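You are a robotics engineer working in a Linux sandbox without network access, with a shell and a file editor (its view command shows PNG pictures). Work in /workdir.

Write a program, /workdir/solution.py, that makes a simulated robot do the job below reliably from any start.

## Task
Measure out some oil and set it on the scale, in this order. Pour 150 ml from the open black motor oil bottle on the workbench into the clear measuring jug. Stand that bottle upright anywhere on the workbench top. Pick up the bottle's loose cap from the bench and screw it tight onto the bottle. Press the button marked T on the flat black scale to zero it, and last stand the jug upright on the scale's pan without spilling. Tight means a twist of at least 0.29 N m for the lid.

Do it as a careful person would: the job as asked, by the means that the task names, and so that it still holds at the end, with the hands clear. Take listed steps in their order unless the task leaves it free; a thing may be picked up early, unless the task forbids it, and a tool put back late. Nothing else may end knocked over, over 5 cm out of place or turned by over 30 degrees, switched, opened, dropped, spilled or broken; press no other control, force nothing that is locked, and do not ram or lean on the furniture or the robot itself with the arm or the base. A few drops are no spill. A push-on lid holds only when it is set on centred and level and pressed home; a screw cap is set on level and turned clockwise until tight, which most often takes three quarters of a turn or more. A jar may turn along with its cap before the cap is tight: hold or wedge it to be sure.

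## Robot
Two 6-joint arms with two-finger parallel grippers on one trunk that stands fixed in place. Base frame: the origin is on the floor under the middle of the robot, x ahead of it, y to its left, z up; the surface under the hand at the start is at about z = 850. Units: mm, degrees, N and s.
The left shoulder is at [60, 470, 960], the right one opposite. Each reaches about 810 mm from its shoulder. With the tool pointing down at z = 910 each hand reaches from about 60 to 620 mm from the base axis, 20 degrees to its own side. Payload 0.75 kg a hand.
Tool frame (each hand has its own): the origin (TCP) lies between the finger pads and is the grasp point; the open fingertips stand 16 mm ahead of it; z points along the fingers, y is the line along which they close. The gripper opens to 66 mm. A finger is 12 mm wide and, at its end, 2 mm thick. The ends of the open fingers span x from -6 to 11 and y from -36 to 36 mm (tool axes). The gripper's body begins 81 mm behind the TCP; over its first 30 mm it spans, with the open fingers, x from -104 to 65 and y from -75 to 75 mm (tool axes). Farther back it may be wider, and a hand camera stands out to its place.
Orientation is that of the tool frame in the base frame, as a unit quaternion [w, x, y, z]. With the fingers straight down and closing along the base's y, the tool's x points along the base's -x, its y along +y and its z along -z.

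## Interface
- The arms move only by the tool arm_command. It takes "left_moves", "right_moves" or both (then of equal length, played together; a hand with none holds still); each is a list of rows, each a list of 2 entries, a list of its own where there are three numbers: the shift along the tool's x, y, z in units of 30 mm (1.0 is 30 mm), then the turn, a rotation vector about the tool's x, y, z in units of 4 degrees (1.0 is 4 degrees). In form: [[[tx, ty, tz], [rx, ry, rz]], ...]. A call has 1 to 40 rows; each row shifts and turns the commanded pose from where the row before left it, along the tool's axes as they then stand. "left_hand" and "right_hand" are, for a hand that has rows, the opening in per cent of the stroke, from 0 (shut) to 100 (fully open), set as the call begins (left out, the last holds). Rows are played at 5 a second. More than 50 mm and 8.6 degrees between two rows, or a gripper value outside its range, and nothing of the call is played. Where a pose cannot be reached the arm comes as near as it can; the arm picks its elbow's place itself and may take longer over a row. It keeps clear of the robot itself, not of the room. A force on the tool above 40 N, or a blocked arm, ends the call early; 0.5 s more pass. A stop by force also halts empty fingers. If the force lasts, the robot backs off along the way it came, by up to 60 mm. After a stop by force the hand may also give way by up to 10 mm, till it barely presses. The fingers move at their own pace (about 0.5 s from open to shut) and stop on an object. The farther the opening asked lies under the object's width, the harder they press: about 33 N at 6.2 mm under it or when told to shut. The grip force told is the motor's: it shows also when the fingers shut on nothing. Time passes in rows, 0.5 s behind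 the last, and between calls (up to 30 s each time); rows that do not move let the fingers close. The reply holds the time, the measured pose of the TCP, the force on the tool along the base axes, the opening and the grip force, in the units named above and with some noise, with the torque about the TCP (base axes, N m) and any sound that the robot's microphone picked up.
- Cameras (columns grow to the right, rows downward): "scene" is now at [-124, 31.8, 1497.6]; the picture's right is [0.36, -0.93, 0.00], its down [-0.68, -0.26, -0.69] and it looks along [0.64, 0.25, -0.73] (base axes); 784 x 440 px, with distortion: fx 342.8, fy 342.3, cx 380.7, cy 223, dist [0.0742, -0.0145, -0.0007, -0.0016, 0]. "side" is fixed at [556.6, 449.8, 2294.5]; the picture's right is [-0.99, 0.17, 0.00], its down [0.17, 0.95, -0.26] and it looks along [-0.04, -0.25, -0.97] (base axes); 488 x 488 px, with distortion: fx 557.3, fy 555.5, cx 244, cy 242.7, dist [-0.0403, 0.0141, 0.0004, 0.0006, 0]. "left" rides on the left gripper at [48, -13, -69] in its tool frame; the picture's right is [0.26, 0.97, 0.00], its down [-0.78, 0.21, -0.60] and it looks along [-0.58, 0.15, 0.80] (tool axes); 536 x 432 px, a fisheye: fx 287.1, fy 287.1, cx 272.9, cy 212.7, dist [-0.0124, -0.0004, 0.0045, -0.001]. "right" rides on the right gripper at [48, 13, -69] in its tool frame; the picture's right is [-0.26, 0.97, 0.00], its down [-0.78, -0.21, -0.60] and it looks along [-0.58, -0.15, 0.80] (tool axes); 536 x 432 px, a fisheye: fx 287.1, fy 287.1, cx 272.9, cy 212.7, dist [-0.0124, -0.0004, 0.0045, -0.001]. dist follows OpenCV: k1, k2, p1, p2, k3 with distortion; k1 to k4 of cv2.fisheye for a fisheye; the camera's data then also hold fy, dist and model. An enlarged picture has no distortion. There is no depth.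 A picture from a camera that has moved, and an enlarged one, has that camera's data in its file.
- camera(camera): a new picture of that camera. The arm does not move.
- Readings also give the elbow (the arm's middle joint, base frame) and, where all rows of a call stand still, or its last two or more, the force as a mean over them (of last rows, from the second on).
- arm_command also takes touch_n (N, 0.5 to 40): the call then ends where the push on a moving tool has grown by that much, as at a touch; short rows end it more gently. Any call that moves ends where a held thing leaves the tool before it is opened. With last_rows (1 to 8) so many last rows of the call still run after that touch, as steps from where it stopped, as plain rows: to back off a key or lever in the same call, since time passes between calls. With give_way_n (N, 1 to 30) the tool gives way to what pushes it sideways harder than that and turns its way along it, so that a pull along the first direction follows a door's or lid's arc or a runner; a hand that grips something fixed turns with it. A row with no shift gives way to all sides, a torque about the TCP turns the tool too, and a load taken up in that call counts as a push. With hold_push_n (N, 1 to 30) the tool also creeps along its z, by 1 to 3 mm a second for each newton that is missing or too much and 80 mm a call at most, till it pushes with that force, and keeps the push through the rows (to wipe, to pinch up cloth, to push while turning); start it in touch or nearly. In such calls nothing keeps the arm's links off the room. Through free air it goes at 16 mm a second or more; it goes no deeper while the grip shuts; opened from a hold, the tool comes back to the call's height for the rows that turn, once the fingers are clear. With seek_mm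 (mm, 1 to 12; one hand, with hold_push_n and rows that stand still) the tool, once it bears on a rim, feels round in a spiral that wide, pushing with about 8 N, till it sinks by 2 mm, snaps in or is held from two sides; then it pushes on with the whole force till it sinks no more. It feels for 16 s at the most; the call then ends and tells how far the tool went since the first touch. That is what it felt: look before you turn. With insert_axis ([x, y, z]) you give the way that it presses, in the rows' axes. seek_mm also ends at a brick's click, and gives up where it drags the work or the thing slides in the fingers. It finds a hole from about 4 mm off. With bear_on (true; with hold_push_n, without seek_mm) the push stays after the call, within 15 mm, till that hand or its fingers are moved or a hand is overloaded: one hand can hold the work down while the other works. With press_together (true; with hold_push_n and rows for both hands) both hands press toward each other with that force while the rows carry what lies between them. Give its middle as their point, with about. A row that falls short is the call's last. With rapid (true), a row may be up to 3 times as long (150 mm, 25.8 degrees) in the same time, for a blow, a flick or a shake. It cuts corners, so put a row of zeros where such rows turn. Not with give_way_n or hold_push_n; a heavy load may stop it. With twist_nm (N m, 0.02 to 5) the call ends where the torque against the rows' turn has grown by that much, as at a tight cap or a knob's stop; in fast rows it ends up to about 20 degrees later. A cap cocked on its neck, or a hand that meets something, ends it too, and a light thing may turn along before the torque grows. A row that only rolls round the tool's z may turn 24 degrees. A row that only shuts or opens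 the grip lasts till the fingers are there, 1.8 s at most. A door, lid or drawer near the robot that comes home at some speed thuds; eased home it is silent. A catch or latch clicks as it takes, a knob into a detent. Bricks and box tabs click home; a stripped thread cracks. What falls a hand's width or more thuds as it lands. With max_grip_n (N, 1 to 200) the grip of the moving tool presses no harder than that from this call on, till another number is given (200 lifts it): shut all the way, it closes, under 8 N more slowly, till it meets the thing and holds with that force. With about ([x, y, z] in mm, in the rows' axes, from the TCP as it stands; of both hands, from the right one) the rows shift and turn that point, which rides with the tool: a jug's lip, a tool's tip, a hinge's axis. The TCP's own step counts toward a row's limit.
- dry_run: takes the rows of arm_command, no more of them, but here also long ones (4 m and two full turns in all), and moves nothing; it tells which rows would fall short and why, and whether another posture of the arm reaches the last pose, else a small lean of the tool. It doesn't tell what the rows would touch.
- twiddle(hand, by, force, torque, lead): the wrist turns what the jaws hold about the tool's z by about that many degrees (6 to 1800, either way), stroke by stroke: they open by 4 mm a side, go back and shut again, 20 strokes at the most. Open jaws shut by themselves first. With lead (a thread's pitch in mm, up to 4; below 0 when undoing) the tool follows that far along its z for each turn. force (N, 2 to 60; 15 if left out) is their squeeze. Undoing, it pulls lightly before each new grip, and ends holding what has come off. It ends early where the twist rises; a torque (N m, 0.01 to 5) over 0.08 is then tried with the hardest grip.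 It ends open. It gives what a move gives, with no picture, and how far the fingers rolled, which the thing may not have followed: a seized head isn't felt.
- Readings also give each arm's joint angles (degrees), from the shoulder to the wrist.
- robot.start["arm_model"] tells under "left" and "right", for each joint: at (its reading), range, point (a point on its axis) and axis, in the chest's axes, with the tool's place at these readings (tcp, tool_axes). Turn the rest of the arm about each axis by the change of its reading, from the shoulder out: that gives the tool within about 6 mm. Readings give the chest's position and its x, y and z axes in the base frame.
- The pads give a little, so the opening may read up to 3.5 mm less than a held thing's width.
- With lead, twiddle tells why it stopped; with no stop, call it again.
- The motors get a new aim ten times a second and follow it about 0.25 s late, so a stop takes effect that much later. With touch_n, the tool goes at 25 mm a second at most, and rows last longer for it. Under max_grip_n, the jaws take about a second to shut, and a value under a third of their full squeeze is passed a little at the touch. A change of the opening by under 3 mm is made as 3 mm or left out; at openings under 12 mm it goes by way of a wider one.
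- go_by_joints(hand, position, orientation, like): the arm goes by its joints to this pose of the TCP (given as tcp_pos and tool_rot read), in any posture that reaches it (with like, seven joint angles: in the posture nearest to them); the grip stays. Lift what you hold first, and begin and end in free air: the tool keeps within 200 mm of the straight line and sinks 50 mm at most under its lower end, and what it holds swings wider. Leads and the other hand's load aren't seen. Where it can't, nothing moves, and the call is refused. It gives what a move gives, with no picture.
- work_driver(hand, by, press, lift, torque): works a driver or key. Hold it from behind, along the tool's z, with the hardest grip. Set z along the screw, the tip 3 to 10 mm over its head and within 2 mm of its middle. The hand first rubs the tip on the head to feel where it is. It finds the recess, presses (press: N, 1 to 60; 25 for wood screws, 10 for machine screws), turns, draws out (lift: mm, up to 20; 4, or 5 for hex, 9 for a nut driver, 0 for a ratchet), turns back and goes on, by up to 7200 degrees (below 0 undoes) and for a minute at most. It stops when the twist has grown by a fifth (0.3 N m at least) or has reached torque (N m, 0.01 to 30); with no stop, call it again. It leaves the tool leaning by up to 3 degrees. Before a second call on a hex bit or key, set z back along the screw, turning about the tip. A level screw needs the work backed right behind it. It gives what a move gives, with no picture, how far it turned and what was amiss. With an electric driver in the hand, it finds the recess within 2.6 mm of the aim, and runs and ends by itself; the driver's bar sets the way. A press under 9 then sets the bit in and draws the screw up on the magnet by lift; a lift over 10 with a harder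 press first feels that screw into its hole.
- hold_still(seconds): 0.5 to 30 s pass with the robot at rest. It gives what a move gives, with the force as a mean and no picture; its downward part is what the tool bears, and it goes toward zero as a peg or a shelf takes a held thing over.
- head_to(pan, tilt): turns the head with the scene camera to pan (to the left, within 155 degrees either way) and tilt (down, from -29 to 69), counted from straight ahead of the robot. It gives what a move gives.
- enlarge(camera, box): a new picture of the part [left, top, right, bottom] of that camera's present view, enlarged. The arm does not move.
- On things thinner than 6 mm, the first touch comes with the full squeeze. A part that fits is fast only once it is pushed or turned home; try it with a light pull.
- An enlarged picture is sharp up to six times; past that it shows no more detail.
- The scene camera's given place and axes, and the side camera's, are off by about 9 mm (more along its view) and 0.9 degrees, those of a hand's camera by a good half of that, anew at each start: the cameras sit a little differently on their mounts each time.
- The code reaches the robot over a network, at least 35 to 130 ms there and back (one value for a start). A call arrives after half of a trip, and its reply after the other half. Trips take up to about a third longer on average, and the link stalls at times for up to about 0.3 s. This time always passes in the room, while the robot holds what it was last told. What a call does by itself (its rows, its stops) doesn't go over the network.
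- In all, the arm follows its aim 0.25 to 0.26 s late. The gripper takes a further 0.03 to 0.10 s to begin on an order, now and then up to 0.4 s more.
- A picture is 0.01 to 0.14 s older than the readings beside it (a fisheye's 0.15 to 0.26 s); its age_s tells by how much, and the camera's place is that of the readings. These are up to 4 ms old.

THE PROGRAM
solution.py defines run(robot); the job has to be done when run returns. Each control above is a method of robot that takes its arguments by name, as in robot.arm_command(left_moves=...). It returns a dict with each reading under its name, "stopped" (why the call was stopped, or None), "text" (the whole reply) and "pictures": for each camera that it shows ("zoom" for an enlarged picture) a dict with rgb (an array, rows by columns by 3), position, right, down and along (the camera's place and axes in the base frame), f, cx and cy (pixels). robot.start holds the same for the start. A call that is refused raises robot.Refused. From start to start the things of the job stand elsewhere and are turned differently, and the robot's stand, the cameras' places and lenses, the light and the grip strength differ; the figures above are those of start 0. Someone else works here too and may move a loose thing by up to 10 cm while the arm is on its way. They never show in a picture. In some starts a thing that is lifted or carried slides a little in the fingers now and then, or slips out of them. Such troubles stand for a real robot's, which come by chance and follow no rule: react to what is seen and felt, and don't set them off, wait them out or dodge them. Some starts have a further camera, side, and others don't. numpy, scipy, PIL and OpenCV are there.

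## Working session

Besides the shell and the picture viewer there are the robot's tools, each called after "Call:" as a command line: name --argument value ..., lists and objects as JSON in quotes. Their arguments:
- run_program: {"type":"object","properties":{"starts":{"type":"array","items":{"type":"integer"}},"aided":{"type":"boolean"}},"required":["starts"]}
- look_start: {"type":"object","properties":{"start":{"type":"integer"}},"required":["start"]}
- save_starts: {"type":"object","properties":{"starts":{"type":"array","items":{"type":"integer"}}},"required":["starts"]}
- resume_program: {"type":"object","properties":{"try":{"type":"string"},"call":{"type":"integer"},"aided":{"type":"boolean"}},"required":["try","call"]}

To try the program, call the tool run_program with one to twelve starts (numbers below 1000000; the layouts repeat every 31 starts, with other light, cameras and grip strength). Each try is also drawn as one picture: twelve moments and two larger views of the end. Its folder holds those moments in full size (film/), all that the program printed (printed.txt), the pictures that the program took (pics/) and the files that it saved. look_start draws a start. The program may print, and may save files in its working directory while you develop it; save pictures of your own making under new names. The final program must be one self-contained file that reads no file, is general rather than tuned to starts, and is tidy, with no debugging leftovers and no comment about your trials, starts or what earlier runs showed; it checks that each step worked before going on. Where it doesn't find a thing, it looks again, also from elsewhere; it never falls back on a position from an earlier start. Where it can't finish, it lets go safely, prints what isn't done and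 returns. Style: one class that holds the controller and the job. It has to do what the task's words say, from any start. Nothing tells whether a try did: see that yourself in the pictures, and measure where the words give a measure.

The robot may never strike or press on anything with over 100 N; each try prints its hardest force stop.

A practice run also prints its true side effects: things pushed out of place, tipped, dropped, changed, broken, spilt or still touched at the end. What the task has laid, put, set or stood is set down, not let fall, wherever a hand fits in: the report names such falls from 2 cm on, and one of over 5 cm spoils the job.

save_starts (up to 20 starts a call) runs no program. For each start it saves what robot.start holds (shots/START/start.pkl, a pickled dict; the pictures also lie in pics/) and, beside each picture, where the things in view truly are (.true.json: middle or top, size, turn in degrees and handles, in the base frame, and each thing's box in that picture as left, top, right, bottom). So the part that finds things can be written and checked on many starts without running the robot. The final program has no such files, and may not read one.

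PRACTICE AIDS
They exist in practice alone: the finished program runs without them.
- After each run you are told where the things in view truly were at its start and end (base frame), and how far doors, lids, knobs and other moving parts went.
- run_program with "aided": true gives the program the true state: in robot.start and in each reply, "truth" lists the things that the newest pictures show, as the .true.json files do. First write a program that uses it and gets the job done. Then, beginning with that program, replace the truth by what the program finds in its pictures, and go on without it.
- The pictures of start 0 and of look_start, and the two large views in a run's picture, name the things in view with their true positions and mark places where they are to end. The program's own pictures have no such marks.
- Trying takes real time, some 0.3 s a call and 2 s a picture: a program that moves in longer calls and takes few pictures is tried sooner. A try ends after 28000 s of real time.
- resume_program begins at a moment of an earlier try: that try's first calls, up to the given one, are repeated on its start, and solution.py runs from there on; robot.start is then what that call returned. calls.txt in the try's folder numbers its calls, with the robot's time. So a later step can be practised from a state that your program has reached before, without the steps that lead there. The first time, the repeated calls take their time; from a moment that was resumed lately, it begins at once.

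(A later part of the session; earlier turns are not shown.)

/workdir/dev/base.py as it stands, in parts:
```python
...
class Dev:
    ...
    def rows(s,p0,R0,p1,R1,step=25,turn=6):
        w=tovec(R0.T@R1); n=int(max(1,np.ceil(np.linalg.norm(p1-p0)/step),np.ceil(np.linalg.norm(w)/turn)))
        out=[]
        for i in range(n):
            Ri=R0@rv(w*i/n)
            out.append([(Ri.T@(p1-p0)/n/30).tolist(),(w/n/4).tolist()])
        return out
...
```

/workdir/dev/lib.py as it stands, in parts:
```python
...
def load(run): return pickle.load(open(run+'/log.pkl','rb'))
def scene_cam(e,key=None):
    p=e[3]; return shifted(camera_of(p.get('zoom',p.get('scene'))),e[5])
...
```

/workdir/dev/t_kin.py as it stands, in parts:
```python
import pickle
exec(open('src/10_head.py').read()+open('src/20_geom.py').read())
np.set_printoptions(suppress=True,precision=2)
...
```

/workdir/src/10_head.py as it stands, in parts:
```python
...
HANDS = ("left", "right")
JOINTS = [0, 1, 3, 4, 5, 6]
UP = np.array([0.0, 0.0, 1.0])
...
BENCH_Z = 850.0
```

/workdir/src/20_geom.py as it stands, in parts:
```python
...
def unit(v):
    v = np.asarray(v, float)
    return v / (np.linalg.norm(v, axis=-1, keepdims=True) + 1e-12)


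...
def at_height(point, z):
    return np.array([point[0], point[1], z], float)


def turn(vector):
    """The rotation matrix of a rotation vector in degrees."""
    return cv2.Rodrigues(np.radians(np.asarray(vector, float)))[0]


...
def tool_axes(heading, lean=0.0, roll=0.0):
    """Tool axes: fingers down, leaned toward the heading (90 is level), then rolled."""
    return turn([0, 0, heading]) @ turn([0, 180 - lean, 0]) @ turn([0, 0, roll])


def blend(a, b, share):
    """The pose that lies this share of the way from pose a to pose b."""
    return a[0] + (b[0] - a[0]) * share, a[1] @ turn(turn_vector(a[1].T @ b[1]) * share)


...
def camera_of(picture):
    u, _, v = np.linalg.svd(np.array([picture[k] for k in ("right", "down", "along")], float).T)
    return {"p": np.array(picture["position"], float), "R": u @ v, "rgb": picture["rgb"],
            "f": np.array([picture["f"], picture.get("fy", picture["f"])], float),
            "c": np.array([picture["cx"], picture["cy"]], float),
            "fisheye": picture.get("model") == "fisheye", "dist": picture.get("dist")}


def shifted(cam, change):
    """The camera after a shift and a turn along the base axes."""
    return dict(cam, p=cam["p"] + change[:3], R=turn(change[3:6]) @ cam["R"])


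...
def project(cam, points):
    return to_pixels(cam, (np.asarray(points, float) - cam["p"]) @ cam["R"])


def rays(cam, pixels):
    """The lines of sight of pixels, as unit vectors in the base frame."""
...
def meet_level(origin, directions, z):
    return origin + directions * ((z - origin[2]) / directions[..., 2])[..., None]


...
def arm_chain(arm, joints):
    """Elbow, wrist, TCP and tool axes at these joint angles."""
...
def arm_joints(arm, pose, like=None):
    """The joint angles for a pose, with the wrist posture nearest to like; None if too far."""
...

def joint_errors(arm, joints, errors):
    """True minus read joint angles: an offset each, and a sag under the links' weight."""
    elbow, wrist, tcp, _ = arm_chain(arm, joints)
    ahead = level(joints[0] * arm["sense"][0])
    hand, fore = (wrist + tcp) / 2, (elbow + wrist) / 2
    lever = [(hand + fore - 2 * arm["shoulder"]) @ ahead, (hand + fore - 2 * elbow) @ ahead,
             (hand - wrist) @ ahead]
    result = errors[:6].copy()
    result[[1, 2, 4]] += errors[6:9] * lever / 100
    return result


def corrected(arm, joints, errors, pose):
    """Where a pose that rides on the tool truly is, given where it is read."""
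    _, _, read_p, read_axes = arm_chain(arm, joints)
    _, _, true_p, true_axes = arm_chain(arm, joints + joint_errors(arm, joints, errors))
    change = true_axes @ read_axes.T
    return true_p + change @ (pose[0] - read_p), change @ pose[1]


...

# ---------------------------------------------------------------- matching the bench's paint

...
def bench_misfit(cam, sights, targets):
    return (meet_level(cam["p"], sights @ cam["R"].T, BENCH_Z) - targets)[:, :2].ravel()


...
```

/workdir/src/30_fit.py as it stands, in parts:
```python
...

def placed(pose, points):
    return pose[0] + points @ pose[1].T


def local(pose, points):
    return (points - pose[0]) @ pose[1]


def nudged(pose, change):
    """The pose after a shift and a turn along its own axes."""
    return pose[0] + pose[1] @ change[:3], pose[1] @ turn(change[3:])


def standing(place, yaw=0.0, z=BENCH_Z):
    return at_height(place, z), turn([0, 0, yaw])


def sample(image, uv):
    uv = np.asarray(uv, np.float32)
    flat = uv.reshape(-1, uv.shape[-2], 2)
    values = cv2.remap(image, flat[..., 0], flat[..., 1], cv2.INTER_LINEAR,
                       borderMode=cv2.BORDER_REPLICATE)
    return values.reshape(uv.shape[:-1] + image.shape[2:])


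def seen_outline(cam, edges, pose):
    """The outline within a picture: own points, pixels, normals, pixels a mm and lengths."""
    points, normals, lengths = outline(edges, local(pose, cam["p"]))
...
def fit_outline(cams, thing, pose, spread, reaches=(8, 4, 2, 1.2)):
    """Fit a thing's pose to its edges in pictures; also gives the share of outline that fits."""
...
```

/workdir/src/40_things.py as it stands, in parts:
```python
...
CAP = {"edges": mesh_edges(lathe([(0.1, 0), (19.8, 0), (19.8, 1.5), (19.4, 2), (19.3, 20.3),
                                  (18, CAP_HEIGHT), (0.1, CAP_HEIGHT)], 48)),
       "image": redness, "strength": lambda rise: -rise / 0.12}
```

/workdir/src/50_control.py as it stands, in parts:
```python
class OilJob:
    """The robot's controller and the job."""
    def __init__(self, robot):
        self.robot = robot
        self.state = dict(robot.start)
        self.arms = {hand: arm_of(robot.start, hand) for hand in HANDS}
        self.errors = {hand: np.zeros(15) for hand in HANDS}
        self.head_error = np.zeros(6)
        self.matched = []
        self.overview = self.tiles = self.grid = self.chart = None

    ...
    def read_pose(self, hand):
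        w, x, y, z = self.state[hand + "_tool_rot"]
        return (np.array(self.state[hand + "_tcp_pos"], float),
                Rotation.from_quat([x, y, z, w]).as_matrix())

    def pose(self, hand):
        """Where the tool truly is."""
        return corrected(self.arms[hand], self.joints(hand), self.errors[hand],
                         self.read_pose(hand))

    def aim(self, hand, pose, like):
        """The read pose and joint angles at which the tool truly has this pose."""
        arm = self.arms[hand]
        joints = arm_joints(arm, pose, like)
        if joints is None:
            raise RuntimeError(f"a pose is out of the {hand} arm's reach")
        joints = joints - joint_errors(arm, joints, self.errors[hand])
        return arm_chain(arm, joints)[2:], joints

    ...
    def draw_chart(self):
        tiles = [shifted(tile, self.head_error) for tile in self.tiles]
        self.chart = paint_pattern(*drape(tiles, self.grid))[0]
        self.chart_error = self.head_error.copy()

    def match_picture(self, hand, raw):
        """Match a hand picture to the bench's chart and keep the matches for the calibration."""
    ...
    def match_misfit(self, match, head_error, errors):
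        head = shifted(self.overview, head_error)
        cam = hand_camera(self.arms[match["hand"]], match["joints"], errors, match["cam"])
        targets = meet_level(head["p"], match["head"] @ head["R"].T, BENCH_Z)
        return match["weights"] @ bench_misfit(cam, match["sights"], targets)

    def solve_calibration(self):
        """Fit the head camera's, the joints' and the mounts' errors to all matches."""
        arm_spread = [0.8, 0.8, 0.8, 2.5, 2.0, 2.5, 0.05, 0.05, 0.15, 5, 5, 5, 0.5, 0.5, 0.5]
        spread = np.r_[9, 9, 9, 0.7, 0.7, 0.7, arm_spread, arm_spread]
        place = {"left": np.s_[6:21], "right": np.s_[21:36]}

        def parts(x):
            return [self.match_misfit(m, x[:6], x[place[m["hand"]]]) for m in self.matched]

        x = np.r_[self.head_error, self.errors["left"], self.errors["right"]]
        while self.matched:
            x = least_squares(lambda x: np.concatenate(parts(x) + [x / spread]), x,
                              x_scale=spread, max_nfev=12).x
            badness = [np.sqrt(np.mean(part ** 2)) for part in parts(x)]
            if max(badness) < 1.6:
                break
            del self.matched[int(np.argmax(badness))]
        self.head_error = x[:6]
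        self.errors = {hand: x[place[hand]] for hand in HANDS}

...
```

```bash
cd /workdir && grep -v "go_by_joints\|hold_still" runs/010_start4/out.txt | cut -c1-230 | head -50
```

```text
cap [357.2 268.4 850. ] 0.8232795707616145 [350. 270. 861.]
#4 t=107.4 arm_command l n=6  p=[ 359.9  265.3 1003.3] q=[33.1  1.8 98.6  1.7 82.3 -1.9] F=[4.5, -1.8, 5.6] M=[0.31, 0.28, 0.0] o=66.0 g=0.0
#5 t=108.2 arm_command l n=1  p=[357.1 267.1 995.6] q=[ 33.1   1.8 100.1   1.7  81.3  -2.2] F=[7.3, -4.8, 5.5] M=[0.26, 0.32, 0.0] o=66.0 g=0.1
#6 t=109.0 arm_command l n=1  p=[357.3 268.4 994.7] q=[ 32.9   1.8 100.2   1.7  81.3  -2.1] F=[2.6, -3.5, -3.5] M=[-0.16, -0.45, -0.02] o=66.0 g=0.0
#7 t=109.8 arm_command l n=1  p=[356.3 268.5 996.3] q=[ 32.9   1.6 100.2   1.8  81.5  -2. ] F=[3.6, -3.5, -6.0] M=[-0.17, -0.46, -0.04] o=66.0 g=0.0
#8 t=110.6 arm_command l n=1  p=[356.2 269.5 999.3] q=[ 32.8   1.3 100.    1.8  82.   -1.7] F=[0.9, -0.7, -6.0] M=[-0.08, -0.02, 0.0] o=66.0 g=0.1
#9 t=111.4 arm_command l n=1  p=[356.7 269.9 999.8] q=[ 32.9   1.3 100.    1.5  81.9  -1.8] F=[0.9, 0.1, -5.1] M=[0.17, 0.41, 0.07] o=66.0 g=0.0
HAND SEES [-0.   0.4  0. ] 0.441516657080318
#12 t=113.8 arm_command l n=3  p=[361.6 265.1 945. ] q=[ 33.1   3.7 107.9   1.6  69.   -2. ] F=[2.0, -2.9, 7.0] M=[0.29, 0.25, -0.06] o=66.0 g=0.0
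#13 t=114.8 arm_command l n=2  p=[356.5 267.6 929.5] q=[ 33.    5.2 109.1   2.   68.3  -2. ] F=[2.1, -1.9, 6.7] M=[0.31, 0.33, -0.04] o=66.0 g=0.0
#14 t=115.6 arm_command l n=1  p=[356.9 268.5 928.2] q=[ 32.8   5.4 109.2   2.   68.3  -2.1] F=[-3.9, 1.6, 1.6] M=[-0.22, -0.23, 0.07] o=66.0 g=0.0
#15 t=116.4 arm_command l n=1  p=[356.6 270.8 927.6] q=[ 32.9   5.5 109.1   1.4  68.8  -1.8] F=[-9.8, 6.5, -2.2] M=[-0.32, -0.34, 0.03] o=66.0 g=0.0
#16 t=117.2 arm_command l n=1  p=[356.6 269.1 928.8] q=[ 32.9   5.5 108.9   1.7  68.8  -1.7] F=[-10.8, 7.6, -3.0] M=[-0.13, -0.38, 0.0] o=66.0 g=0.1
#17 t=118.0 arm_command l n=1  p=[356.9 268.9 929.2] q=[ 32.9   5.5 108.8   1.7  68.9  -2. ] F=[-4.4, 2.9, -0.4] M=[0.32, 0.34, 0.01] o=66.0 g=0.0
HAND SEES [-0.4  0.9  0. ] 0.6630053238061591
#20 t=120.5 arm_command l n=3  p=[361.5 265.  887.1] q=[ 33.    9.5 112.5   1.7  59.8  -2.3] F=[5.2, -2.6, 8.4] M=[0.02, 0.07, -0.05] o=66.0 g=0.0
#21 t=121.3 arm_command l n=1  p=[362.  264.7 886.3] q=[ 33.1   9.4 112.8   1.6  59.2  -1.9] F=[8.4, -6.3, 15.3] M=[-0.28, -0.74, -0.14] o=66.0 g=0.1
#22 t=122.0 arm_command l n=1  p=[361.  265.5 886.3] q=[ 33.    9.2 113.2   1.8  59.   -1.9] F=[10.1, -6.6, 23.7] M=[-0.55, -1.38, -0.08] o=66.0 g=0.0
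#23 t=122.8 arm_command l n=1  p=[360.7 266.3 886. ] q=[ 33.    9.1 113.2   1.6  59.   -1.8] F=[6.0, -3.5, 28.2] M=[-1.45, -2.58, 0.04] o=66.0 g=0.2
#24 t=123.6 arm_command l n=1  p=[360.4 266.7 886.1] q=[ 32.9   9.1 113.2   1.6  59.2  -1.9] F=[1.6, -2.8, 34.5] M=[-1.78, -3.62, 0.03] o=66.0 g=0.1
#25 t=124.7 arm_command l n=1  p=[360.3 266.8 886.4] q=[ 33.    9.1 113.3   1.4  59.2  -1.7] F=[1.4, -0.6, 0.4] M=[0.01, -0.05, 0.0] o=66.0 g=0.1
#25   TEXT ['stops so far: 1, the hardest at 49 N', 'stopped in row 1 (left hand): the force on the tool passed its limit at 49 N (the readings are from after the stop); the commanded pose is now the measured one'] stopped in row 
#26   TEXT ['stops so far: 1, the hardest at 49 N'] None
HAND SEES [-0.8  1.   0. ] 0.6991900493398279
#28 t=126.8 arm_command l n=1  p=[365.  263.  884.6] q=[ 33.    9.3 113.3   1.6  57.2  -2. ] F=[0.8, -2.1, 19.2] M=[-0.34, -0.85, -0.02] o=66.0 g=0.1
#28   TEXT ['stops so far: 1, the hardest at 49 N'] None
#29 t=128.2 arm_command l n=2  p=[366.8 261.5 883.3] q=[ 33.1   9.3 113.7   1.5  55.9  -1.8] F=[2.2, -0.2, -1.2] M=[-0.12, -0.1, -0.02] o=66.0 g=0.1
#29   TEXT ['stops so far: 2, the hardest at 49 N', 'stopped in row 2 (left hand): the force on the tool passed its limit at 40 N (the readings are from after the stop); the commanded pose is now the measured one'] stopped in row 
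#30   TEXT ['stops so far: 2, the hardest at 49 N'] None
HAND SEES [-1.2  0.8  0. ] 0.6969137768236282
#32 t=131.0 arm_command l n=4 {'left_hand': 0.0} p=[366.3 261.8 883.5] q=[ 33.1   9.3 113.7   1.5  56.1  -1.8] F=[-4.0, 2.8, 0.2] M=[-0.17, -0.41, -0.04] o=37.2 g=28.9
#32   TEXT ['stops so far: 2, the hardest at 49 N'] None
TRUTH {'name': 'lid', 'centre': [350.0, 271.0, 862.0], 'yaw': -90.0, 'tilt': 0, 'foot_top_z': [850.0, 873.0]}
#34 t=131.9 arm_command l n=1  p=[354.5 269.6 890.5] q=[ 33.    8.8 112.6   1.7  62.3  -1.9] F=[-0.9, -0.1, -9.2] M=[-0.08, -0.36, -0.07] o=37.2 g=28.5
#34   TEXT ['stops so far: 2, the hardest at 49 N'] None
#35 t=132.7 arm_command l n=1  p=[356.6 269.1 899.8] q=[ 32.8   8.1 111.5   1.9  63.8  -2.2] F=[-1.3, -0.2, -8.4] M=[-0.15, -0.41, -0.03] o=37.2 g=29.0
#35   TEXT ['stops so far: 2, the hardest at 49 N'] None
TRUTH {'name': 'lid', 'centre': [339.0, 279.0, 879.0], 'yaw': -90.0, 'tilt': 5, 'foot_top_z': [866.0, 892.0]}
#37 t=134.6 arm_command l n=10  p=[357.9 269.8 974.1] q=[ 32.8   2.5 103.5   1.6  77.1  -1.8] F=[3.7, -1.0, 1.3] M=[0.06, 0.28, -0.01] o=0.0 g=21.0
#37   TEXT ['heard: thud', 'stops so far: 2, the hardest at 49 N', 'stopped in row 4 (left hand): the held thing left the tool; the commanded pose is now the measured one'] stopped in row 4 (left hand): the held thing left the too
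Traceback (most recent call last):
  File "solution.py", line 740, in harness
    try: body(d)
         ~~~~^^^
  File "solution.py", line 754, in body
    d.go(h,(at_height(c,900),A)); d.tell('lid'); d.go(h,(at_height(c,1130),A))
                                                 ~~~~^^^^^^^^^^^^^^^^^^^^^^^^^
  File "solution.py", line 568, in go
    raise RuntimeError(f"the {hand} arm was stopped on its way: {stopped}")
RuntimeError: the left arm was stopped on its way: stopped in row 4 (left hand): the held thing left the tool; the commanded pose is now the measured one
```

View /workdir/runs/010_start4/film.png

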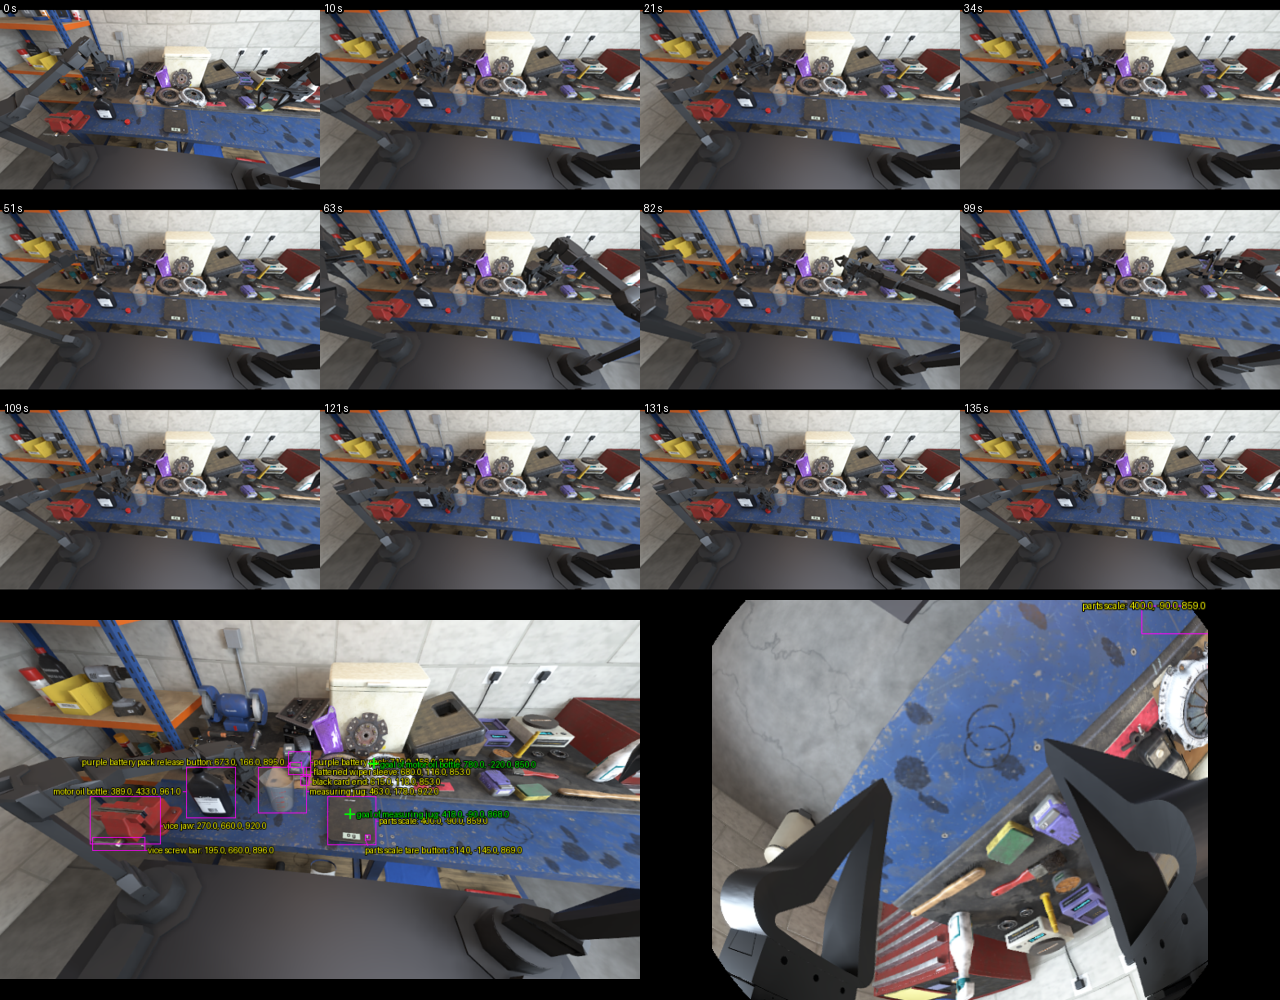

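```bash
cd /workdir && cat > dev/v3.py <<'E'
exec(open('/workdir/dev/lib.py').read())
exec(open('/workdir/src/50_control.py').read())
run='runs/009_start1'
S=pickle.load(open('runs/008_start1/cal.pkl','rb')); arm=S['arms']['left']
print('cal',S['errors']['left'],S['head_error'])
L=load(run); rows=[]
for e in L:
    if e[1]=='held' and 'zoom' in e[3]:
        st=e[2]; q=np.array(st['left_joint angles'])[JOINTS]; w,x,y,z=st['left_tool_rot']
        rows.append((q,(np.array(st['left_tcp_pos']),Rotation.from_quat([x,y,z,w]).as_matrix()),np.array(e[4]['lid']['centre']),e))
def res(x,sag=1):
    err=np.r_[x[:6],x[6:9]*sag,np.zeros(6)]
    return np.array([placed(corrected(arm,q,err,p),x[9:12])-c for q,p,c,e in rows]).ravel()
for sag in(0,1):
    f=least_squares(lambda x:np.r_[res(x,sag),x/50],np.zeros(12)); print(sag,f.x,np.std(f.fun[:-12]))
    print('sd',np.sqrt(np.diag(np.linalg.inv(f.jac.T@f.jac)))*0.4)
x=f.x
# true head pose from the cap in the zooms
obs=[]
for q,p,c,e in rows:
    T=corrected(arm,q,np.r_[x[:9],np.zeros(6)],p); pose=(placed(T,x[9:12]+[0,0,11]),T[1]@turn([180,0,0]))
    cam=scene_cam(e); got,sh=fit_outline([cam],CAP,pose,[20,20,20,0,0,0],(10,5,3,1.5,1.2))
    if sh>0.3: obs.append((camera_of(e[3]['zoom']),project(cam,placed(got,UP*11)),placed(pose,UP*11)))
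e=L[1]; cam=scene_cam(e); C=np.array(e[4]['lid']['centre']); got,sh=fit_outline([cam],CAP,standing(C),[20,20,0,0,0,0],(10,5,3,1.5,1.2))
obs+= [(camera_of(e[3]['zoom']),project(cam,placed(got,UP*11)),C)]*4
g=least_squares(lambda h:np.array([(project(shifted(c,h),P)-uv)*np.linalg.norm(P-c['p'])/c['f'] for c,uv,P in obs]).ravel(),np.zeros(6),loss='cauchy',f_scale=0.5)
print(len(obs),'true head',g.x,np.median(abs(g.fun)), np.sqrt(np.diag(np.linalg.inv(g.jac.T@g.jac)))*0.4)
J=OilJob.__new__(OilJob); J.__dict__.update(S)
for hand in HANDS:
    ms=[m for m in J.matched if m['hand']==hand]
    sp=np.array([3,3,3,5,5,5,.5,.5,.5,20,20,20,2,2,2.])
    f=least_squares(lambda y:np.concatenate([J.match_misfit(m,g.x,y) for m in ms]+[y/sp]),J.errors[hand]); print(hand,f.x,2*f.cost,sum((J.match_misfit(m,J.head_error,J.errors[hand])**2).sum() for m in ms))
    print('sd',np.sqrt(np.diag(np.linalg.inv(f.jac.T@f.jac))))
E
python3 dev/v3.py
```

```text
cal [  0.35   0.22  -0.39  -3.47   1.5   -0.24   0.06   0.01  -0.15  -2.78  -5.83 -13.65   0.35  -0.03   0.07] [-7.47  3.29  7.89  0.2  -0.75 -0.11]
0 [ 0.82  0.8  -0.67 -3.1   0.86 24.76 -0.   -0.    0.   -0.46 -0.93  8.62] 1.6561520338880886
sd [ 0.02  0.05  0.06  0.04  0.07 12.05 20.   20.   20.    0.22  0.14  0.16]
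1 [ 0.8   1.02 -3.65 -3.02  0.61  2.74 -0.05  0.6   0.72 -0.63 -0.21  9.75] 1.3136517739192644
sd [ 0.02  0.09  0.21  0.04  0.09 12.43  0.01  0.04  0.1   0.1   0.18  0.2 ]
29 true head [-7.48  2.26  0.24  0.24 -1.18 -0.43] 0.45253332908880517 [0.81 0.72 0.55 0.04 0.06 0.08]
left [  0.85   1.37  -4.13  -3.58   1.78   0.27   0.01   0.56  -0.57  -3.48  -3.96 -12.04   0.51   0.01   0.46] 862.498996531044 640.8993814647781
sd [0.05 0.33 0.84 0.05 0.11 1.85 0.05 0.17 0.22 0.62 1.5  0.49 0.05 0.05 1.85]
right [  1.81   0.19  -0.91  -3.89  -0.72   1.77   0.07   0.07  -0.18 -10.97  -2.36   5.78   0.11  -0.23   0.86] 666.7668635658194 488.2998051318187
sd [0.04 0.31 0.65 0.04 0.1  1.85 0.05 0.13 0.19 0.43 1.21 0.42 0.04 0.04 1.85]
```

```bash
cd /workdir && cat >> dev/v3.py <<'E'
def chain(q,g):
    # g: geometry changes
    q=q*arm['sense']; base=turn([g[6],g[7],0])@turn([0,0,q[0]]); sh=arm['shoulder']+g[:3]
    up=base@turn([0,q[1]+arm['crank'],0]); el=sh+up[:,2]*(arm['upper']+g[3]); fo=base@turn([0,q[1]+q[2]-90,0]); wr=el+fo[:,0]*(arm['fore']+g[4])
    r4=fo@turn([q[3],0,0]); r5=r4@turn([0,q[4],0]); ax=r5@turn([q[5],0,0])@turn([0,90,0])
    axes=[UP,base[:,1],base[:,1],fo[:,0],r4[:,1],r5[:,0]]; pts=[sh,sh,el,wr,wr,wr]
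    return wr+ax[:,2]*arm['tool'],ax,np.array(axes)*arm['sense'][:,None],pts,(sh,el,wr)
def torques(q):
    tcp,ax,axes,pts,(sh,el,wr)=chain(q,np.zeros(8))
    masses=[((sh+el)/2,0.8,1),((el+wr)/2,0.75,2),(wr+ax[:,2]*90,0.75,5)]
    return np.array([sum(np.cross(c-pts[j],-UP*m*9.81)@axes[j] for c,m,k in masses if k>=j)/1000 for j in range(6)])
Q=np.array([r[0] for r in rows]); TQ=np.array([torques(q) for q in Q]); C=np.array([r[2] for r in rows])
names=['off%d'%i for i in range(6)]+['tx','ty','tz']+['cmp%d'%i for i in range(6)]+['gain%d'%i for i in range(6)]+['bx','by','bz','up','fore','-','rx','ry']+['sgn%d'%i for i in range(6)]+['t']+['sin%d'%i for i in range(6)]+['cos%d'%i for i in range(6)]
def res(x):
    out=[]
    for k,(q,p,c,e) in enumerate(rows):
        dq=x[:6]+x[9:15]*TQ[k]+x[15:21]*q/100+x[29:35]*np.tanh(TQ[k]/0.05)+x[36:42]*np.sin(np.radians(q))+x[42:48]*np.cos(np.radians(q))
        a,A=chain(q,np.zeros(8))[:2]; b,B=chain(q+dq,x[21:29])[:2]; ch=B@A.T
        out.append(b+ch@(placed(p,x[6:9]+UP*x[35]*k/26)-a)-c)
    return np.ravel(out)
r0=res(np.zeros(48)); Jm=np.array([(res(np.eye(48)[i]*0.01)-r0)/0.01 for i in range(48)]).T
sel=[0,1,2,3,4,6,7,8]
def fit(s):
    y=np.linalg.lstsq(Jm[:,s],-r0,rcond=1e-6)[0]; return np.sqrt(np.sum((Jm[:,s]@y+r0)**2)/(len(r0)-len(s))),y
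for it in range(7):
    c=sorted((fit(sel+[i])[0],names[i],i) for i in range(48) if i not in sel); print([(round(a,2),b) for a,b,_ in c[:5]]); sel.append(c[0][2])
    print('   ',dict(zip([names[i] for i in sel],np.round(fit(sel)[1],2).tolist())))
E
python3 dev/v3.py | tail -14
```

```text
[(np.float64(1.18), 'bx'), (np.float64(1.18), 'gain0'), (np.float64(1.2), 'sin0'), (np.float64(1.23), 'by'), (np.float64(1.27), 'cos0')]
    {'off0': 1.33, 'off1': 0.47, 'off2': -0.19, 'off3': -3.0, 'off4': 1.25, 'tx': -0.91, 'ty': -0.65, 'tz': 6.25, 'bx': 6.21}
[(np.float64(0.61), 'by'), (np.float64(0.78), 'rx'), (np.float64(1.03), 'gain0'), (np.float64(1.05), 'cos0'), (np.float64(1.05), 'sin0')]
    {'off0': 0.86, 'off1': 0.2, 'off2': 0.11, 'off3': -3.15, 'off4': 1.39, 'tx': -0.99, 'ty': -0.31, 'tz': 5.57, 'bx': 5.16, 'by': -4.64}
[(np.float64(0.42), 'ry'), (np.float64(0.45), 'rx'), (np.float64(0.58), 't'), (np.float64(0.61), 'cos2'), (np.float64(0.61), 'cmp4')]
    {'off0': 0.84, 'off1': 0.35, 'off2': 0.31, 'off3': -3.11, 'off4': 1.48, 'tx': -0.96, 'ty': -0.24, 'tz': 5.56, 'bx': 7.21, 'by': -4.55, 'ry': -0.52}
[(np.float64(0.39), 'rx'), (np.float64(0.4), 't'), (np.float64(0.41), 'gain0'), (np.float64(0.41), 'sin0'), (np.float64(0.41), 'cmp4')]
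    {'off0': 0.85, 'off1': 0.22, 'off2': 0.21, 'off3': -3.15, 'off4': 1.4, 'tx': -0.92, 'ty': -0.22, 'tz': 5.53, 'bx': 6.65, 'by': -3.96, 'ry': -0.35, 'rx': 0.18}
[(np.float64(0.33), 't'), (np.float64(0.36), 'fore'), (np.float64(0.37), 'gain2'), (np.float64(0.37), 'cos2'), (np.float64(0.38), 'cmp2')]
    {'off0': 0.85, 'off1': 0.13, 'off2': 0.15, 'off3': -3.17, 'off4': 1.32, 'tx': -0.9, 'ty': -0.24, 'tz': 4.94, 'bx': 6.1, 'by': -3.56, 'ry': -0.21, 'rx': 0.28, 't': 1.34}
[(np.float64(0.31), 'fore'), (np.float64(0.32), 'cos2'), (np.float64(0.32), 'gain2'), (np.float64(0.32), 'cmp2'), (np.float64(0.32), 'bz')]
    {'off0': 0.85, 'off1': -0.01, 'off2': 0.17, 'off3': -3.2, 'off4': 1.35, 'tx': -0.87, 'ty': -0.23, 'tz': 5.11, 'bx': 5.39, 'by': -3.03, 'ry': -0.09, 'rx': 0.37, 't': 1.17, 'fore': 0.94}
[(np.float64(0.3), 'sin5'), (np.float64(0.3), 'gain5'), (np.float64(0.31), 'cos0'), (np.float64(0.31), 'cmp4'), (np.float64(0.31), 'bz')]
    {'off0': 0.86, 'off1': -0.02, 'off2': 0.17, 'off3': -3.2, 'off4': 1.34, 'tx': -0.93, 'ty': -0.3, 'tz': 5.11, 'bx': 5.38, 'by': -2.95, 'ry': -0.09, 'rx': 0.39, 't': 1.15, 'fore': 1.01, 'sin5': 29.9}
```

```bash
cd /workdir && python3 - <<'E'
s=open('src/20_geom.py').read()
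a=s.index('def joint_errors'); b=s.index('# ---------------------------------------------------------------- matching the bench')
s=s[:a]+'''def arm_foot(arm, errors):
    """The true pose of the arm's foot, as a shift and a turn of the base frame."""
    rotation = turn([errors[9], errors[10], 0])
    return arm["shoulder"] + errors[6:9] - rotation @ arm["shoulder"], rotation


def corrected(arm, joints, errors, pose):
    """Where a pose that rides on the tool truly is, given where it is read."""
    read = arm_chain(arm, joints)[2:]
    true = compose(arm_foot(arm, errors), arm_chain(arm, joints + errors[:6])[2:])
    return compose(true, relative(read, pose))


def hand_camera(arm, joints, errors, cam):
    """A hand camera with the errors of the arm and of its mount taken out."""
    axes = arm_chain(arm, joints)[3]
    mounted = cam["p"] + axes @ errors[11:14], turn(axes @ errors[14:17]) @ cam["R"]
    p, rotation = corrected(arm, joints, errors, mounted)
    return dict(cam, p=p, R=rotation)


'''+s[b:]
s=s.replace('''def blend(a, b, share):''','''def placed(pose, points):
    """Base-frame points of points that are given in a pose's own axes."""
    return pose[0] + points @ pose[1].T


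def local(pose, points):
    return (points - pose[0]) @ pose[1]


def compose(pose, inner):
    return placed(pose, inner[0]), pose[1] @ inner[1]


def relative(pose, other):
    return local(pose, other[0]), pose[1].T @ other[1]


def nudged(pose, change):
    """The pose after a shift and a turn along its own axes."""
    return compose(pose, (change[:3], turn(change[3:])))


def standing(place, yaw=0.0, z=BENCH_Z):
    return at_height(place, z), turn([0, 0, yaw])


def blend(a, b, share):''')
open('src/20_geom.py','w').write(s)
s=open('src/30_fit.py').read()
a=s.index('def placed'); b=s.index('def sample')
s=s[:a]+s[b:]
open('src/30_fit.py','w').write(s)
s=open('src/50_control.py').read()
s=s.replace('np.zeros(15)','np.zeros(17)')
s=s.replace('''        arm = self.arms[hand]
        joints = arm_joints(arm, pose, like)
        if joints is None:
            raise RuntimeError(f"a pose is out of the {hand} arm's reach")
        joints = joints - joint_errors(arm, joints, self.errors[hand])
''','''        arm, errors = self.arms[hand], self.errors[hand]
        joints = arm_joints(arm, relative(arm_foot(arm, errors), pose), like)
        if joints is None:
            raise RuntimeError(f"a pose is out of the {hand} arm's reach")
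        joints = joints - errors[:6]
''')
s=s.replace('''        arm_spread = [0.8, 0.8, 0.8, 2.5, 2.0, 2.5, 0.05, 0.05, 0.15, 5, 5, 5, 0.5, 0.5, 0.5]''','''        arm_spread = [0.8, 0.8, 0.8, 2.5, 2, 2.5, 4, 4, 4, 0.3, 0.3, 4, 4, 4, 0.5, 0.5, 0.5]''')
s=s.replace('''{"left": np.s_[6:21], "right": np.s_[21:36]}''','''{"left": np.s_[6:23], "right": np.s_[23:40]}''')
open('src/50_control.py','w').write(s)
E
cat > dev/v4.py <<'E'
exec(open('/workdir/dev/lib.py').read())
exec(open('/workdir/src/50_control.py').read())
for n in (1,4,19):
    S=pickle.load(open('runs/008_start%d/cal.pkl'%n,'rb'))
    J=OilJob.__new__(OilJob); J.__dict__.update(S); J.errors={h:np.zeros(17) for h in HANDS}; J.head_error=np.zeros(6)
    J.solve_calibration(); print(n,'head',J.head_error)
    for h in HANDS: print(J.errors[h],sum((J.match_misfit(m,J.head_error,J.errors[h])**2).sum() for m in J.matched if m['hand']==h),sum(2*len(m['sights']) for m in J.matched if m['hand']==h))
    for e in load('runs/008_start%d'%n):
        if e[1]=='cap':
            cam=shifted(camera_of(e[3]['zoom']),J.head_error); C=np.array(e[4]['lid']['centre'])
            print('cap',fit_outline([cam],CAP,standing(C),[20,20,0,0,0,0],(10,5,3,1.5,1.2))[0][0]-C+UP*11)
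    if n==1:
        arm=J.arms['left']
        for e in load('runs/009_start1'):
            st=e[2]; q=np.array(st['left_joint angles'])[JOINTS]; w,x,y,z=st['left_tool_rot']; T=corrected(arm,q,J.errors['left'],(np.array(st['left_tcp_pos']),Rotation.from_quat([x,y,z,w]).as_matrix()))
            if e[1]=='cap0' and 'zoom' in e[3]: c0=fit_outline([shifted(camera_of(e[3]['zoom']),J.head_error)],CAP,standing(e[4]['lid']['centre']),[20,20,0,0,0,0],(10,5,3,1.5,1.2))[0]
            if e[1].startswith('over') and 'left' in e[3]:
                hv=hand_camera(arm,q,J.errors['left'],camera_of(e[3]['left'])); print(e[1],fit_outline([hv],CAP,c0,[20,20,0,0,0,0],(10,5,3,1.5,1.2))[0][0]-c0[0], local(T,c0[0]+UP*11))
            if e[1]=='held' and 'zoom' in e[3]:
                cam=shifted(camera_of(e[3]['zoom']),J.head_error); pose=(placed(T,np.array([-0.9,-0.2,5.5+11])),T[1]@turn([180,0,0]))
                got,sh=fit_outline([cam],CAP,pose,[20,20,20,0,0,0],(10,5,3,1.5,1.2)); d=(got[0]-pose[0])@cam['R']; print(d[:2],round(sh,2),end=' ')
        print()
E
python3 dev/v4.py
```

```text
1 head [-4.06  3.03  0.15  0.2  -0.74 -0.26]
[  0.22  -0.58   0.58  -2.88   1.36  -0.34   2.1   -4.57  -2.94   0.79  -0.04  -3.15  -5.03 -12.11   0.36  -0.01   0.09] 546.4317613090201 752
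[  1.69   0.36   0.05  -3.53  -0.87   2.33  -1.29   3.98  -1.88  -0.17  -0.33 -11.07  -2.78   6.18   0.24  -0.19   0.1 ] 437.4940174047529 862
cap [-4.54  0.19  0.  ]
over1000 [-0.59  2.02  0.  ] [ -2.68  -0.43 133.92]
over930 [-0.28  2.57  0.  ] [-2.56 -0.29 63.52]
over880 [-0.58  3.23  0.  ] [-2.88 -1.28 14.76]
over867 [0.05 3.02 0.  ] [-2.19 -1.73  2.27]
[ 3.08 -1.99] 0.62 [ 0.78 -0.97] 0.7 [-1.95 -1.57] 0.79 [ 0.14 -3.08] 0.71 [ 0.89 -1.28] 0.51 [ 0.28 -3.05] 0.47 [ 0.73 -2.39] 0.67 [-1.06 -2.42] 0.69 [ 1.67 -1.48] 0.17 [ 1.21 -1.85] 0.6 [3.07 0.82] 0.6 [1.64 0.68] 0.56 [ 0.69 -1.35] 0.61 [ 2.3  -0.29] 0.64 [2.03 0.59] 0.7 [ 1.13 -3.85] 0.72 [ 1.63 -1.06] 0.71 [ 1.14 -3.82] 0.31 [ 2.44 -1.17] 0.68 [-3.17 -6.68] 0.67 [-2.6  -2.99] 0.86 [ 2.97 -1.02] 0.57 [ 4.06 -1.1 ] 0.39 [ 1.14 -2.5 ] 0.62 [-0.77 -1.27] 0.77 [ 1.27 -1.94] 0.91 
4 head [ 7.9  -2.2  -5.3   0.36 -0.01  0.13]
[ 0.77 -0.36  0.29 -1.53 -2.83  1.98 -3.66 -0.82 -3.95  0.21 -0.06  2.99  1.36  4.39  0.1  -0.09 -0.1 ] 719.9636002740008 1018
[-1.39 -0.39 -0.1   4.45 -0.24 -0.35  2.1   1.25 -4.59  0.38  0.23  6.57  1.63 -4.58 -0.2  -0.37 -0.01] 303.2476658787699 832
cap [ 3.63 -0.79  0.  ]
19 head [ 3.57 -2.98  0.15  0.17  0.6   0.1 ]
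[-0.49 -0.33  0.73  0.25  0.69  1.97  0.08 -0.74 -5.3   0.11 -0.41  2.76 -1.42 -1.18  0.16  0.23 -0.07] 319.58548189010395 1054
[-0.32  0.16 -0.11  2.79 -1.21 -1.49 -0.79  1.33 -3.93  0.21 -0.21  0.4  -0.17 -5.7  -0.54 -0.12 -0.07] 554.4187902652507 1044
cap [-2.49  3.85  0.  ]
```

```bash
cd /workdir && cat > dev/v5.py <<'E'
exec(open('/workdir/dev/lib.py').read())
exec(open('/workdir/src/50_control.py').read())
S=pickle.load(open('runs/008_start1/cal.pkl','rb'))
J=OilJob.__new__(OilJob); J.__dict__.update(S); J.errors={h:np.zeros(17) for h in HANDS}; J.head_error=np.zeros(6)
J.solve_calibration(); J.draw_chart(); n0=len(J.matched); arm=J.arms['left']
L=load('runs/009_start1'); rows=[]; obs=[]
for e in L:
    J.state=e[2]
    if 'left' in e[3]: print(e[1],J.match_picture('left',camera_of(e[3]['left'])),end=' ')
    if e[1]=='held' and 'zoom' in e[3]:
        T=J.pose('left'); cam=shifted(camera_of(e[3]['zoom']),J.head_error); pose=(placed(T,np.array([-0.9,-0.2,5.5+11])),T[1]@turn([180,0,0]))
        got,sh=fit_outline([cam],CAP,pose,[20,20,20,0,0,0],(10,5,3,1.5,1.2))
        rows.append((J.joints('left'),J.read_pose('left'),np.array(e[4]['lid']['centre']),camera_of(e[3]['zoom']),project(cam,placed(got,UP*11)),sh))
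e=L[1]; cam=shifted(camera_of(e[3]['zoom']),J.head_error); C=np.array(e[4]['lid']['centre']); got,sh=fit_outline([cam],CAP,standing(C),[20,20,0,0,0,0],(10,5,3,1.5,1.2))
bench=(camera_of(e[3]['zoom']),project(cam,placed(got,UP*11)),C)
J.state=None
pickle.dump((J.__dict__,rows,bench,n0),open('/tmp/v5.pkl','wb'))
E
python3 dev/v5.py; cat > dev/v6.py <<'E'
exec(open('/workdir/dev/lib.py').read())
exec(open('/workdir/src/50_control.py').read())
D,rows,bench,n0=pickle.load(open('/tmp/v5.pkl','rb')); J=OilJob.__new__(OilJob); J.__dict__.update(D); arm=J.arms['left']
ms=[m for m in J.matched if m['hand']=='left']; print(len(ms))
def scaled(d,k): return unit(d*[1+k,1+k,1])
def parts(x):
    h,err,t,ex=x[:6],x[6:23],x[23:27],x[27:]
    head=shifted(J.overview,h); out=[]
    for m in ms:
        cam=hand_camera(arm,m['joints'],err,m['cam']); z=BENCH_Z+ex[0]
        T=meet_level(head['p'],scaled(m['head'],ex[1]/100)@head['R'].T,z)
        out.append(m['weights']@(meet_level(cam['p'],scaled(m['sights'],ex[2]/100)@cam['R'].T,z)-T)[:,:2].ravel())
    a=[];b=[]
    def miss(c,uv,P):
        d=scaled(rays(c,uv)@J.overview['R'],ex[1]/100)@head['R'].T; return np.cross(d,P-head['p'])
    for k,(q,p,c,zc,uv,sh) in enumerate(rows):
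        P=placed(corrected(arm,q,err,p),t[:3]+UP*t[3]*k/26); a.append((P-c)/0.3)
        if sh>0.4: b.append(miss(zc,uv,P)/0.5)
    b.append(miss(*bench)/0.2)
    return np.concatenate(out),np.ravel(a),np.ravel(b)
for exs in([1e-3]*3,[5,1e-3,1e-3],[1e-3,1,1e-3],[1e-3,1e-3,1],[5,1,1]):
    sp=np.r_[[20]*3,[2]*3,[2,2,2,4,4,3],[10]*3,1,1,[15]*3,[1,1,.5],[10]*4,exs]
    f=least_squares(lambda x:np.r_[np.concatenate(parts(x)),x/sp],np.r_[J.head_error,J.errors['left'],0,0,5,0,0,0,0],x_scale=sp,loss='soft_l1',f_scale=2,max_nfev=15); x=f.x
    print(x[:6],x[6:23],x[23:27],x[27:],[(round((p**2).sum()),len(p)) for p in parts(x)])
print(np.sqrt(np.diag(np.linalg.inv(f.jac.T@f.jac))))
E
python3 dev/v6.py
```

```text
over1000 True over930 True over880 True over867 True held True held True held False held True held True held False held True held True held True held True held False held True held True held True held False held True held True held False held False held False held False held True held False held True held True held True 29
[-6.6   5.4   3.59  0.16 -0.82 -0.84] [  0.87   0.07   0.19  -3.11   1.26  -0.43   5.51  -3.01   1.26   0.42  -0.06  -3.21  -5.98 -11.24   0.25   0.02  -0.03] [-0.87 -0.19  5.44  1.37] [ 0.  0. -0.] [(1598, 3202), (86, 78), (34, 72)]
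[-5.8   5.33  3.19  0.17 -0.83 -0.81] [  0.86   0.07   0.23  -3.1    1.27  -0.42   5.53  -3.21   1.37   0.4   -0.07  -3.24  -6.09 -11.76   0.25   0.01  -0.04] [-0.89 -0.18  5.42  1.32] [ 1.49  0.   -0.  ] [(1588, 3202), (84, 78), (23, 72)]
[-4.29  6.34  1.24  0.1  -0.84 -0.87] [  0.87   0.05   0.19  -3.12   1.25  -0.43   5.62  -3.09   0.96   0.4   -0.09  -3.15  -6.01 -11.49   0.25   0.02  -0.05] [-0.87 -0.19  5.47  1.38] [ 0.    0.53 -0.  ] [(1589, 3202), (83, 78), (28, 72)]
[-6.58  5.36  3.54  0.16 -0.82 -0.84] [  0.87   0.07   0.18  -3.11   1.27  -0.43   5.53  -3.02   1.2    0.42  -0.07  -2.93  -6.02 -11.53   0.25   0.01  -0.03] [-0.87 -0.19  5.43  1.36] [ 0.    0.   -0.12] [(1592, 3202), (86, 78), (34, 72)]
[-4.33  5.88  1.67  0.14 -0.84 -0.82] [  0.86   0.06   0.22  -3.11   1.27  -0.42   5.61  -3.26   1.11   0.39  -0.09  -2.92  -6.16 -12.2    0.25   0.    -0.05] [-0.89 -0.18  5.43  1.33] [ 1.45  0.33 -0.13] [(1575, 3202), (82, 78), (22, 72)]
[0.73 0.48 0.71 0.03 0.02 0.05 0.03 0.04 0.05 0.02 0.04 0.49 0.25 0.22 0.26 0.04 0.05 0.28 0.44 0.28 0.03 0.03 0.49 0.07 0.07 0.16 0.21 0.32 0.15 0.06]
```

```bash
cd /workdir && cat > dev/v7.py <<'E'
exec(open('/workdir/dev/lib.py').read())
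exec(open('/workdir/src/50_control.py').read())
D,rows,bench,n0=pickle.load(open('/tmp/v5.pkl','rb')); J=OilJob.__new__(OilJob); J.__dict__.update(D); arm=J.arms['left']
H=np.array([-6.6,5.4,3.59,0.16,-0.82,-0.84]); E=np.array([0.87,0.07,0.19,-3.11,1.26,-0.43,5.51,-3.01,1.26,0.42,-0.06,-3.21,-5.98,-11.24,0.25,0.02,-0.03])
allm=list(J.matched)
def relerr(h,err):
    out=[]
    for P,A in [([350,270,867],tool_axes(-35)),([450,120,867],tool_axes(-35,0,90)),([430,400,950],tool_axes(-20,90)),([430,400,1075],tool_axes(-10)),([400,500,1000],tool_axes(0,0,60))]:
        q=arm_joints(arm,(np.array(P,float),A)); rp=arm_chain(arm,q)[2:]
        T=corrected(arm,q,E,rp)[0]; S=corrected(arm,q,err,rp)[0]
        a,b=shifted(J.overview,H),shifted(J.overview,h); seen=meet_level(b['p'],(T-a['p'])@a['R']@b['R'].T,T[2]); out.append(S-seen)
    return np.array(out)
def weights(cam,sights,targets,pl):
    play=np.diag([pl]*3+[pl/6]*3); base=bench_misfit(cam,sights,targets)
    shared=np.array([bench_misfit(shifted(cam,x),sights,targets)-base for x in play]).T
    v,V=np.linalg.eigh(shared@shared.T+0.35**2*np.eye(len(base))); return (V/np.sqrt(v)).T
head=shifted(J.overview,H)
for m in allm:
    if m['hand']!='left': continue
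    cam=hand_camera(arm,m['joints'],E,m['cam']); T=meet_level(head['p'],m['head']@head['R'].T,BENCH_Z)
    r=bench_misfit(cam,m['sights'],T).reshape(-1,2); print(len(r),r.mean(0),r.std(0),end=' | ')
print()
for pl in (0.6,0.2,0.05):
    for m in allm:
        cam=hand_camera(J.arms[m['hand']],m['joints'],D['errors'][m['hand']],m['cam']); m['weights']=weights(cam,m['sights'],meet_level(head['p'],m['head']@head['R'].T,BENCH_Z),pl)
    for name,sub in (('9',allm[:n0]),('9+low',allm[:n0+4]),('9+10',allm[:n0]+allm[n0+4:n0+14]),('all',allm)):
        J.matched=list(sub); J.solve_calibration(); r=relerr(J.head_error,J.errors['left']); print(pl,name,len(J.matched),np.round(r,1).tolist())
E
python3 dev/v7.py
```

```text
60 [ 0.19 -0.77] [0.41 0.56] | 57 [-0.17 -1.03] [0.47 0.56] | 60 [-0.06 -0.51] [0.4  0.29] | 36 [ 0.43 -0.55] [0.61 0.62] | 24 [ 0.19 -0.85] [0.42 0.48] | 60 [-0.54 -0.92] [0.66 0.79] | 60 [ 0.02 -1.35] [0.43 0.47] | 19 [-0.59  0.13] [0.44 0.49] | 60 [0.02 0.12] [0.37 0.41] | 60 [0.61 0.21] [0.43 0.48] | 58 [0.63 0.21] [0.46 0.46] | 54 [ 0.9  -0.08] [0.49 0.58] | 60 [-0.2  -1.04] [0.26 0.28] | 60 [-0.03 -0.87] [0.34 0.35] | 60 [ 0.15 -0.73] [0.36 0.36] | 60 [ 0.26 -1.08] [0.39 0.42] | 60 [ 0.1  -0.93] [0.42 0.33] | 60 [-0.01 -0.52] [0.31 0.68] | 59 [-0.47 -1.21] [0.37 0.36] | 60 [-0.31 -1.04] [0.44 0.42] | 59 [-0.94 -0.64] [0.5  0.26] | 60 [ 0.09 -1.31] [0.46 0.43] | 60 [-0.51 -0.34] [0.29 0.31] | 60 [ 0.6  -1.28] [0.29 0.37] | 44 [ 0.15 -0.78] [0.47 0.56] | 51 [ 0.24 -1.24] [0.39 0.58] | 60 [ 0.52 -1.4 ] [0.22 0.26] | 60 [-0.11 -0.45] [0.3  0.38] | 60 [ 0.72 -1.15] [0.39 0.49] | 
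0.6 9 17 [[1.0, 2.1, -5.5], [3.4, 0.1, -4.3], [3.0, 3.7, -4.7], [3.2, 3.2, -4.7], [1.8, 2.9, -4.4]]
0.6 9+low 21 [[0.6, 0.2, -2.4], [1.6, 0.1, -2.1], [1.0, 0.9, -2.5], [0.1, 0.5, -2.0], [-0.3, 0.2, -1.7]]
0.6 9+10 27 [[0.5, 1.2, -3.2], [1.8, -0.1, -2.7], [1.5, 1.8, -2.9], [2.2, 2.3, -2.9], [1.1, 2.2, -2.8]]
0.6 all 38 [[0.5, 0.6, -2.3], [1.2, -0.0, -2.0], [1.1, 0.8, -2.2], [1.2, 1.0, -2.1], [0.8, 0.9, -1.9]]
0.2 9 17 [[0.6, 1.4, -1.5], [1.5, 0.8, -1.1], [1.2, 1.7, -1.0], [0.6, 0.7, -0.9], [0.4, 0.5, -0.5]]
0.2 9+low 21 [[0.3, 0.2, -0.8], [0.9, 0.2, -0.4], [0.3, 0.0, -0.9], [-0.4, -0.0, -0.6], [-0.5, -0.4, -0.4]]
0.2 9+10 27 [[0.1, 0.8, -0.8], [0.6, 0.4, -0.7], [0.4, 0.7, -0.6], [0.5, 0.9, -0.6], [0.1, 0.7, -0.5]]
0.2 all 38 [[0.2, 0.4, -1.0], [0.6, 0.1, -0.8], [0.4, 0.1, -1.1], [0.4, 0.5, -0.9], [0.2, 0.3, -0.9]]
0.05 9 16 [[0.4, 1.2, 0.2], [0.8, 1.0, 0.3], [0.6, 1.1, 0.7], [-0.1, 0.1, 0.8], [0.0, -0.1, 1.2]]
0.05 9+low 19 [[0.3, 0.1, -0.3], [0.9, 0.4, -0.2], [0.2, -0.2, -0.9], [-0.3, 0.4, -0.5], [-0.5, -0.1, -0.7]]
0.05 9+10 24 [[0.5, 1.0, -1.2], [1.0, 0.4, -1.2], [1.1, 1.3, -1.3], [1.6, 1.9, -1.2], [1.0, 1.7, -1.2]]
0.05 all 34 [[0.2, 0.4, -1.0], [0.4, 0.1, -0.9], [0.6, 0.3, -1.3], [0.9, 1.2, -1.2], [0.5, 1.0, -1.3]]
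```

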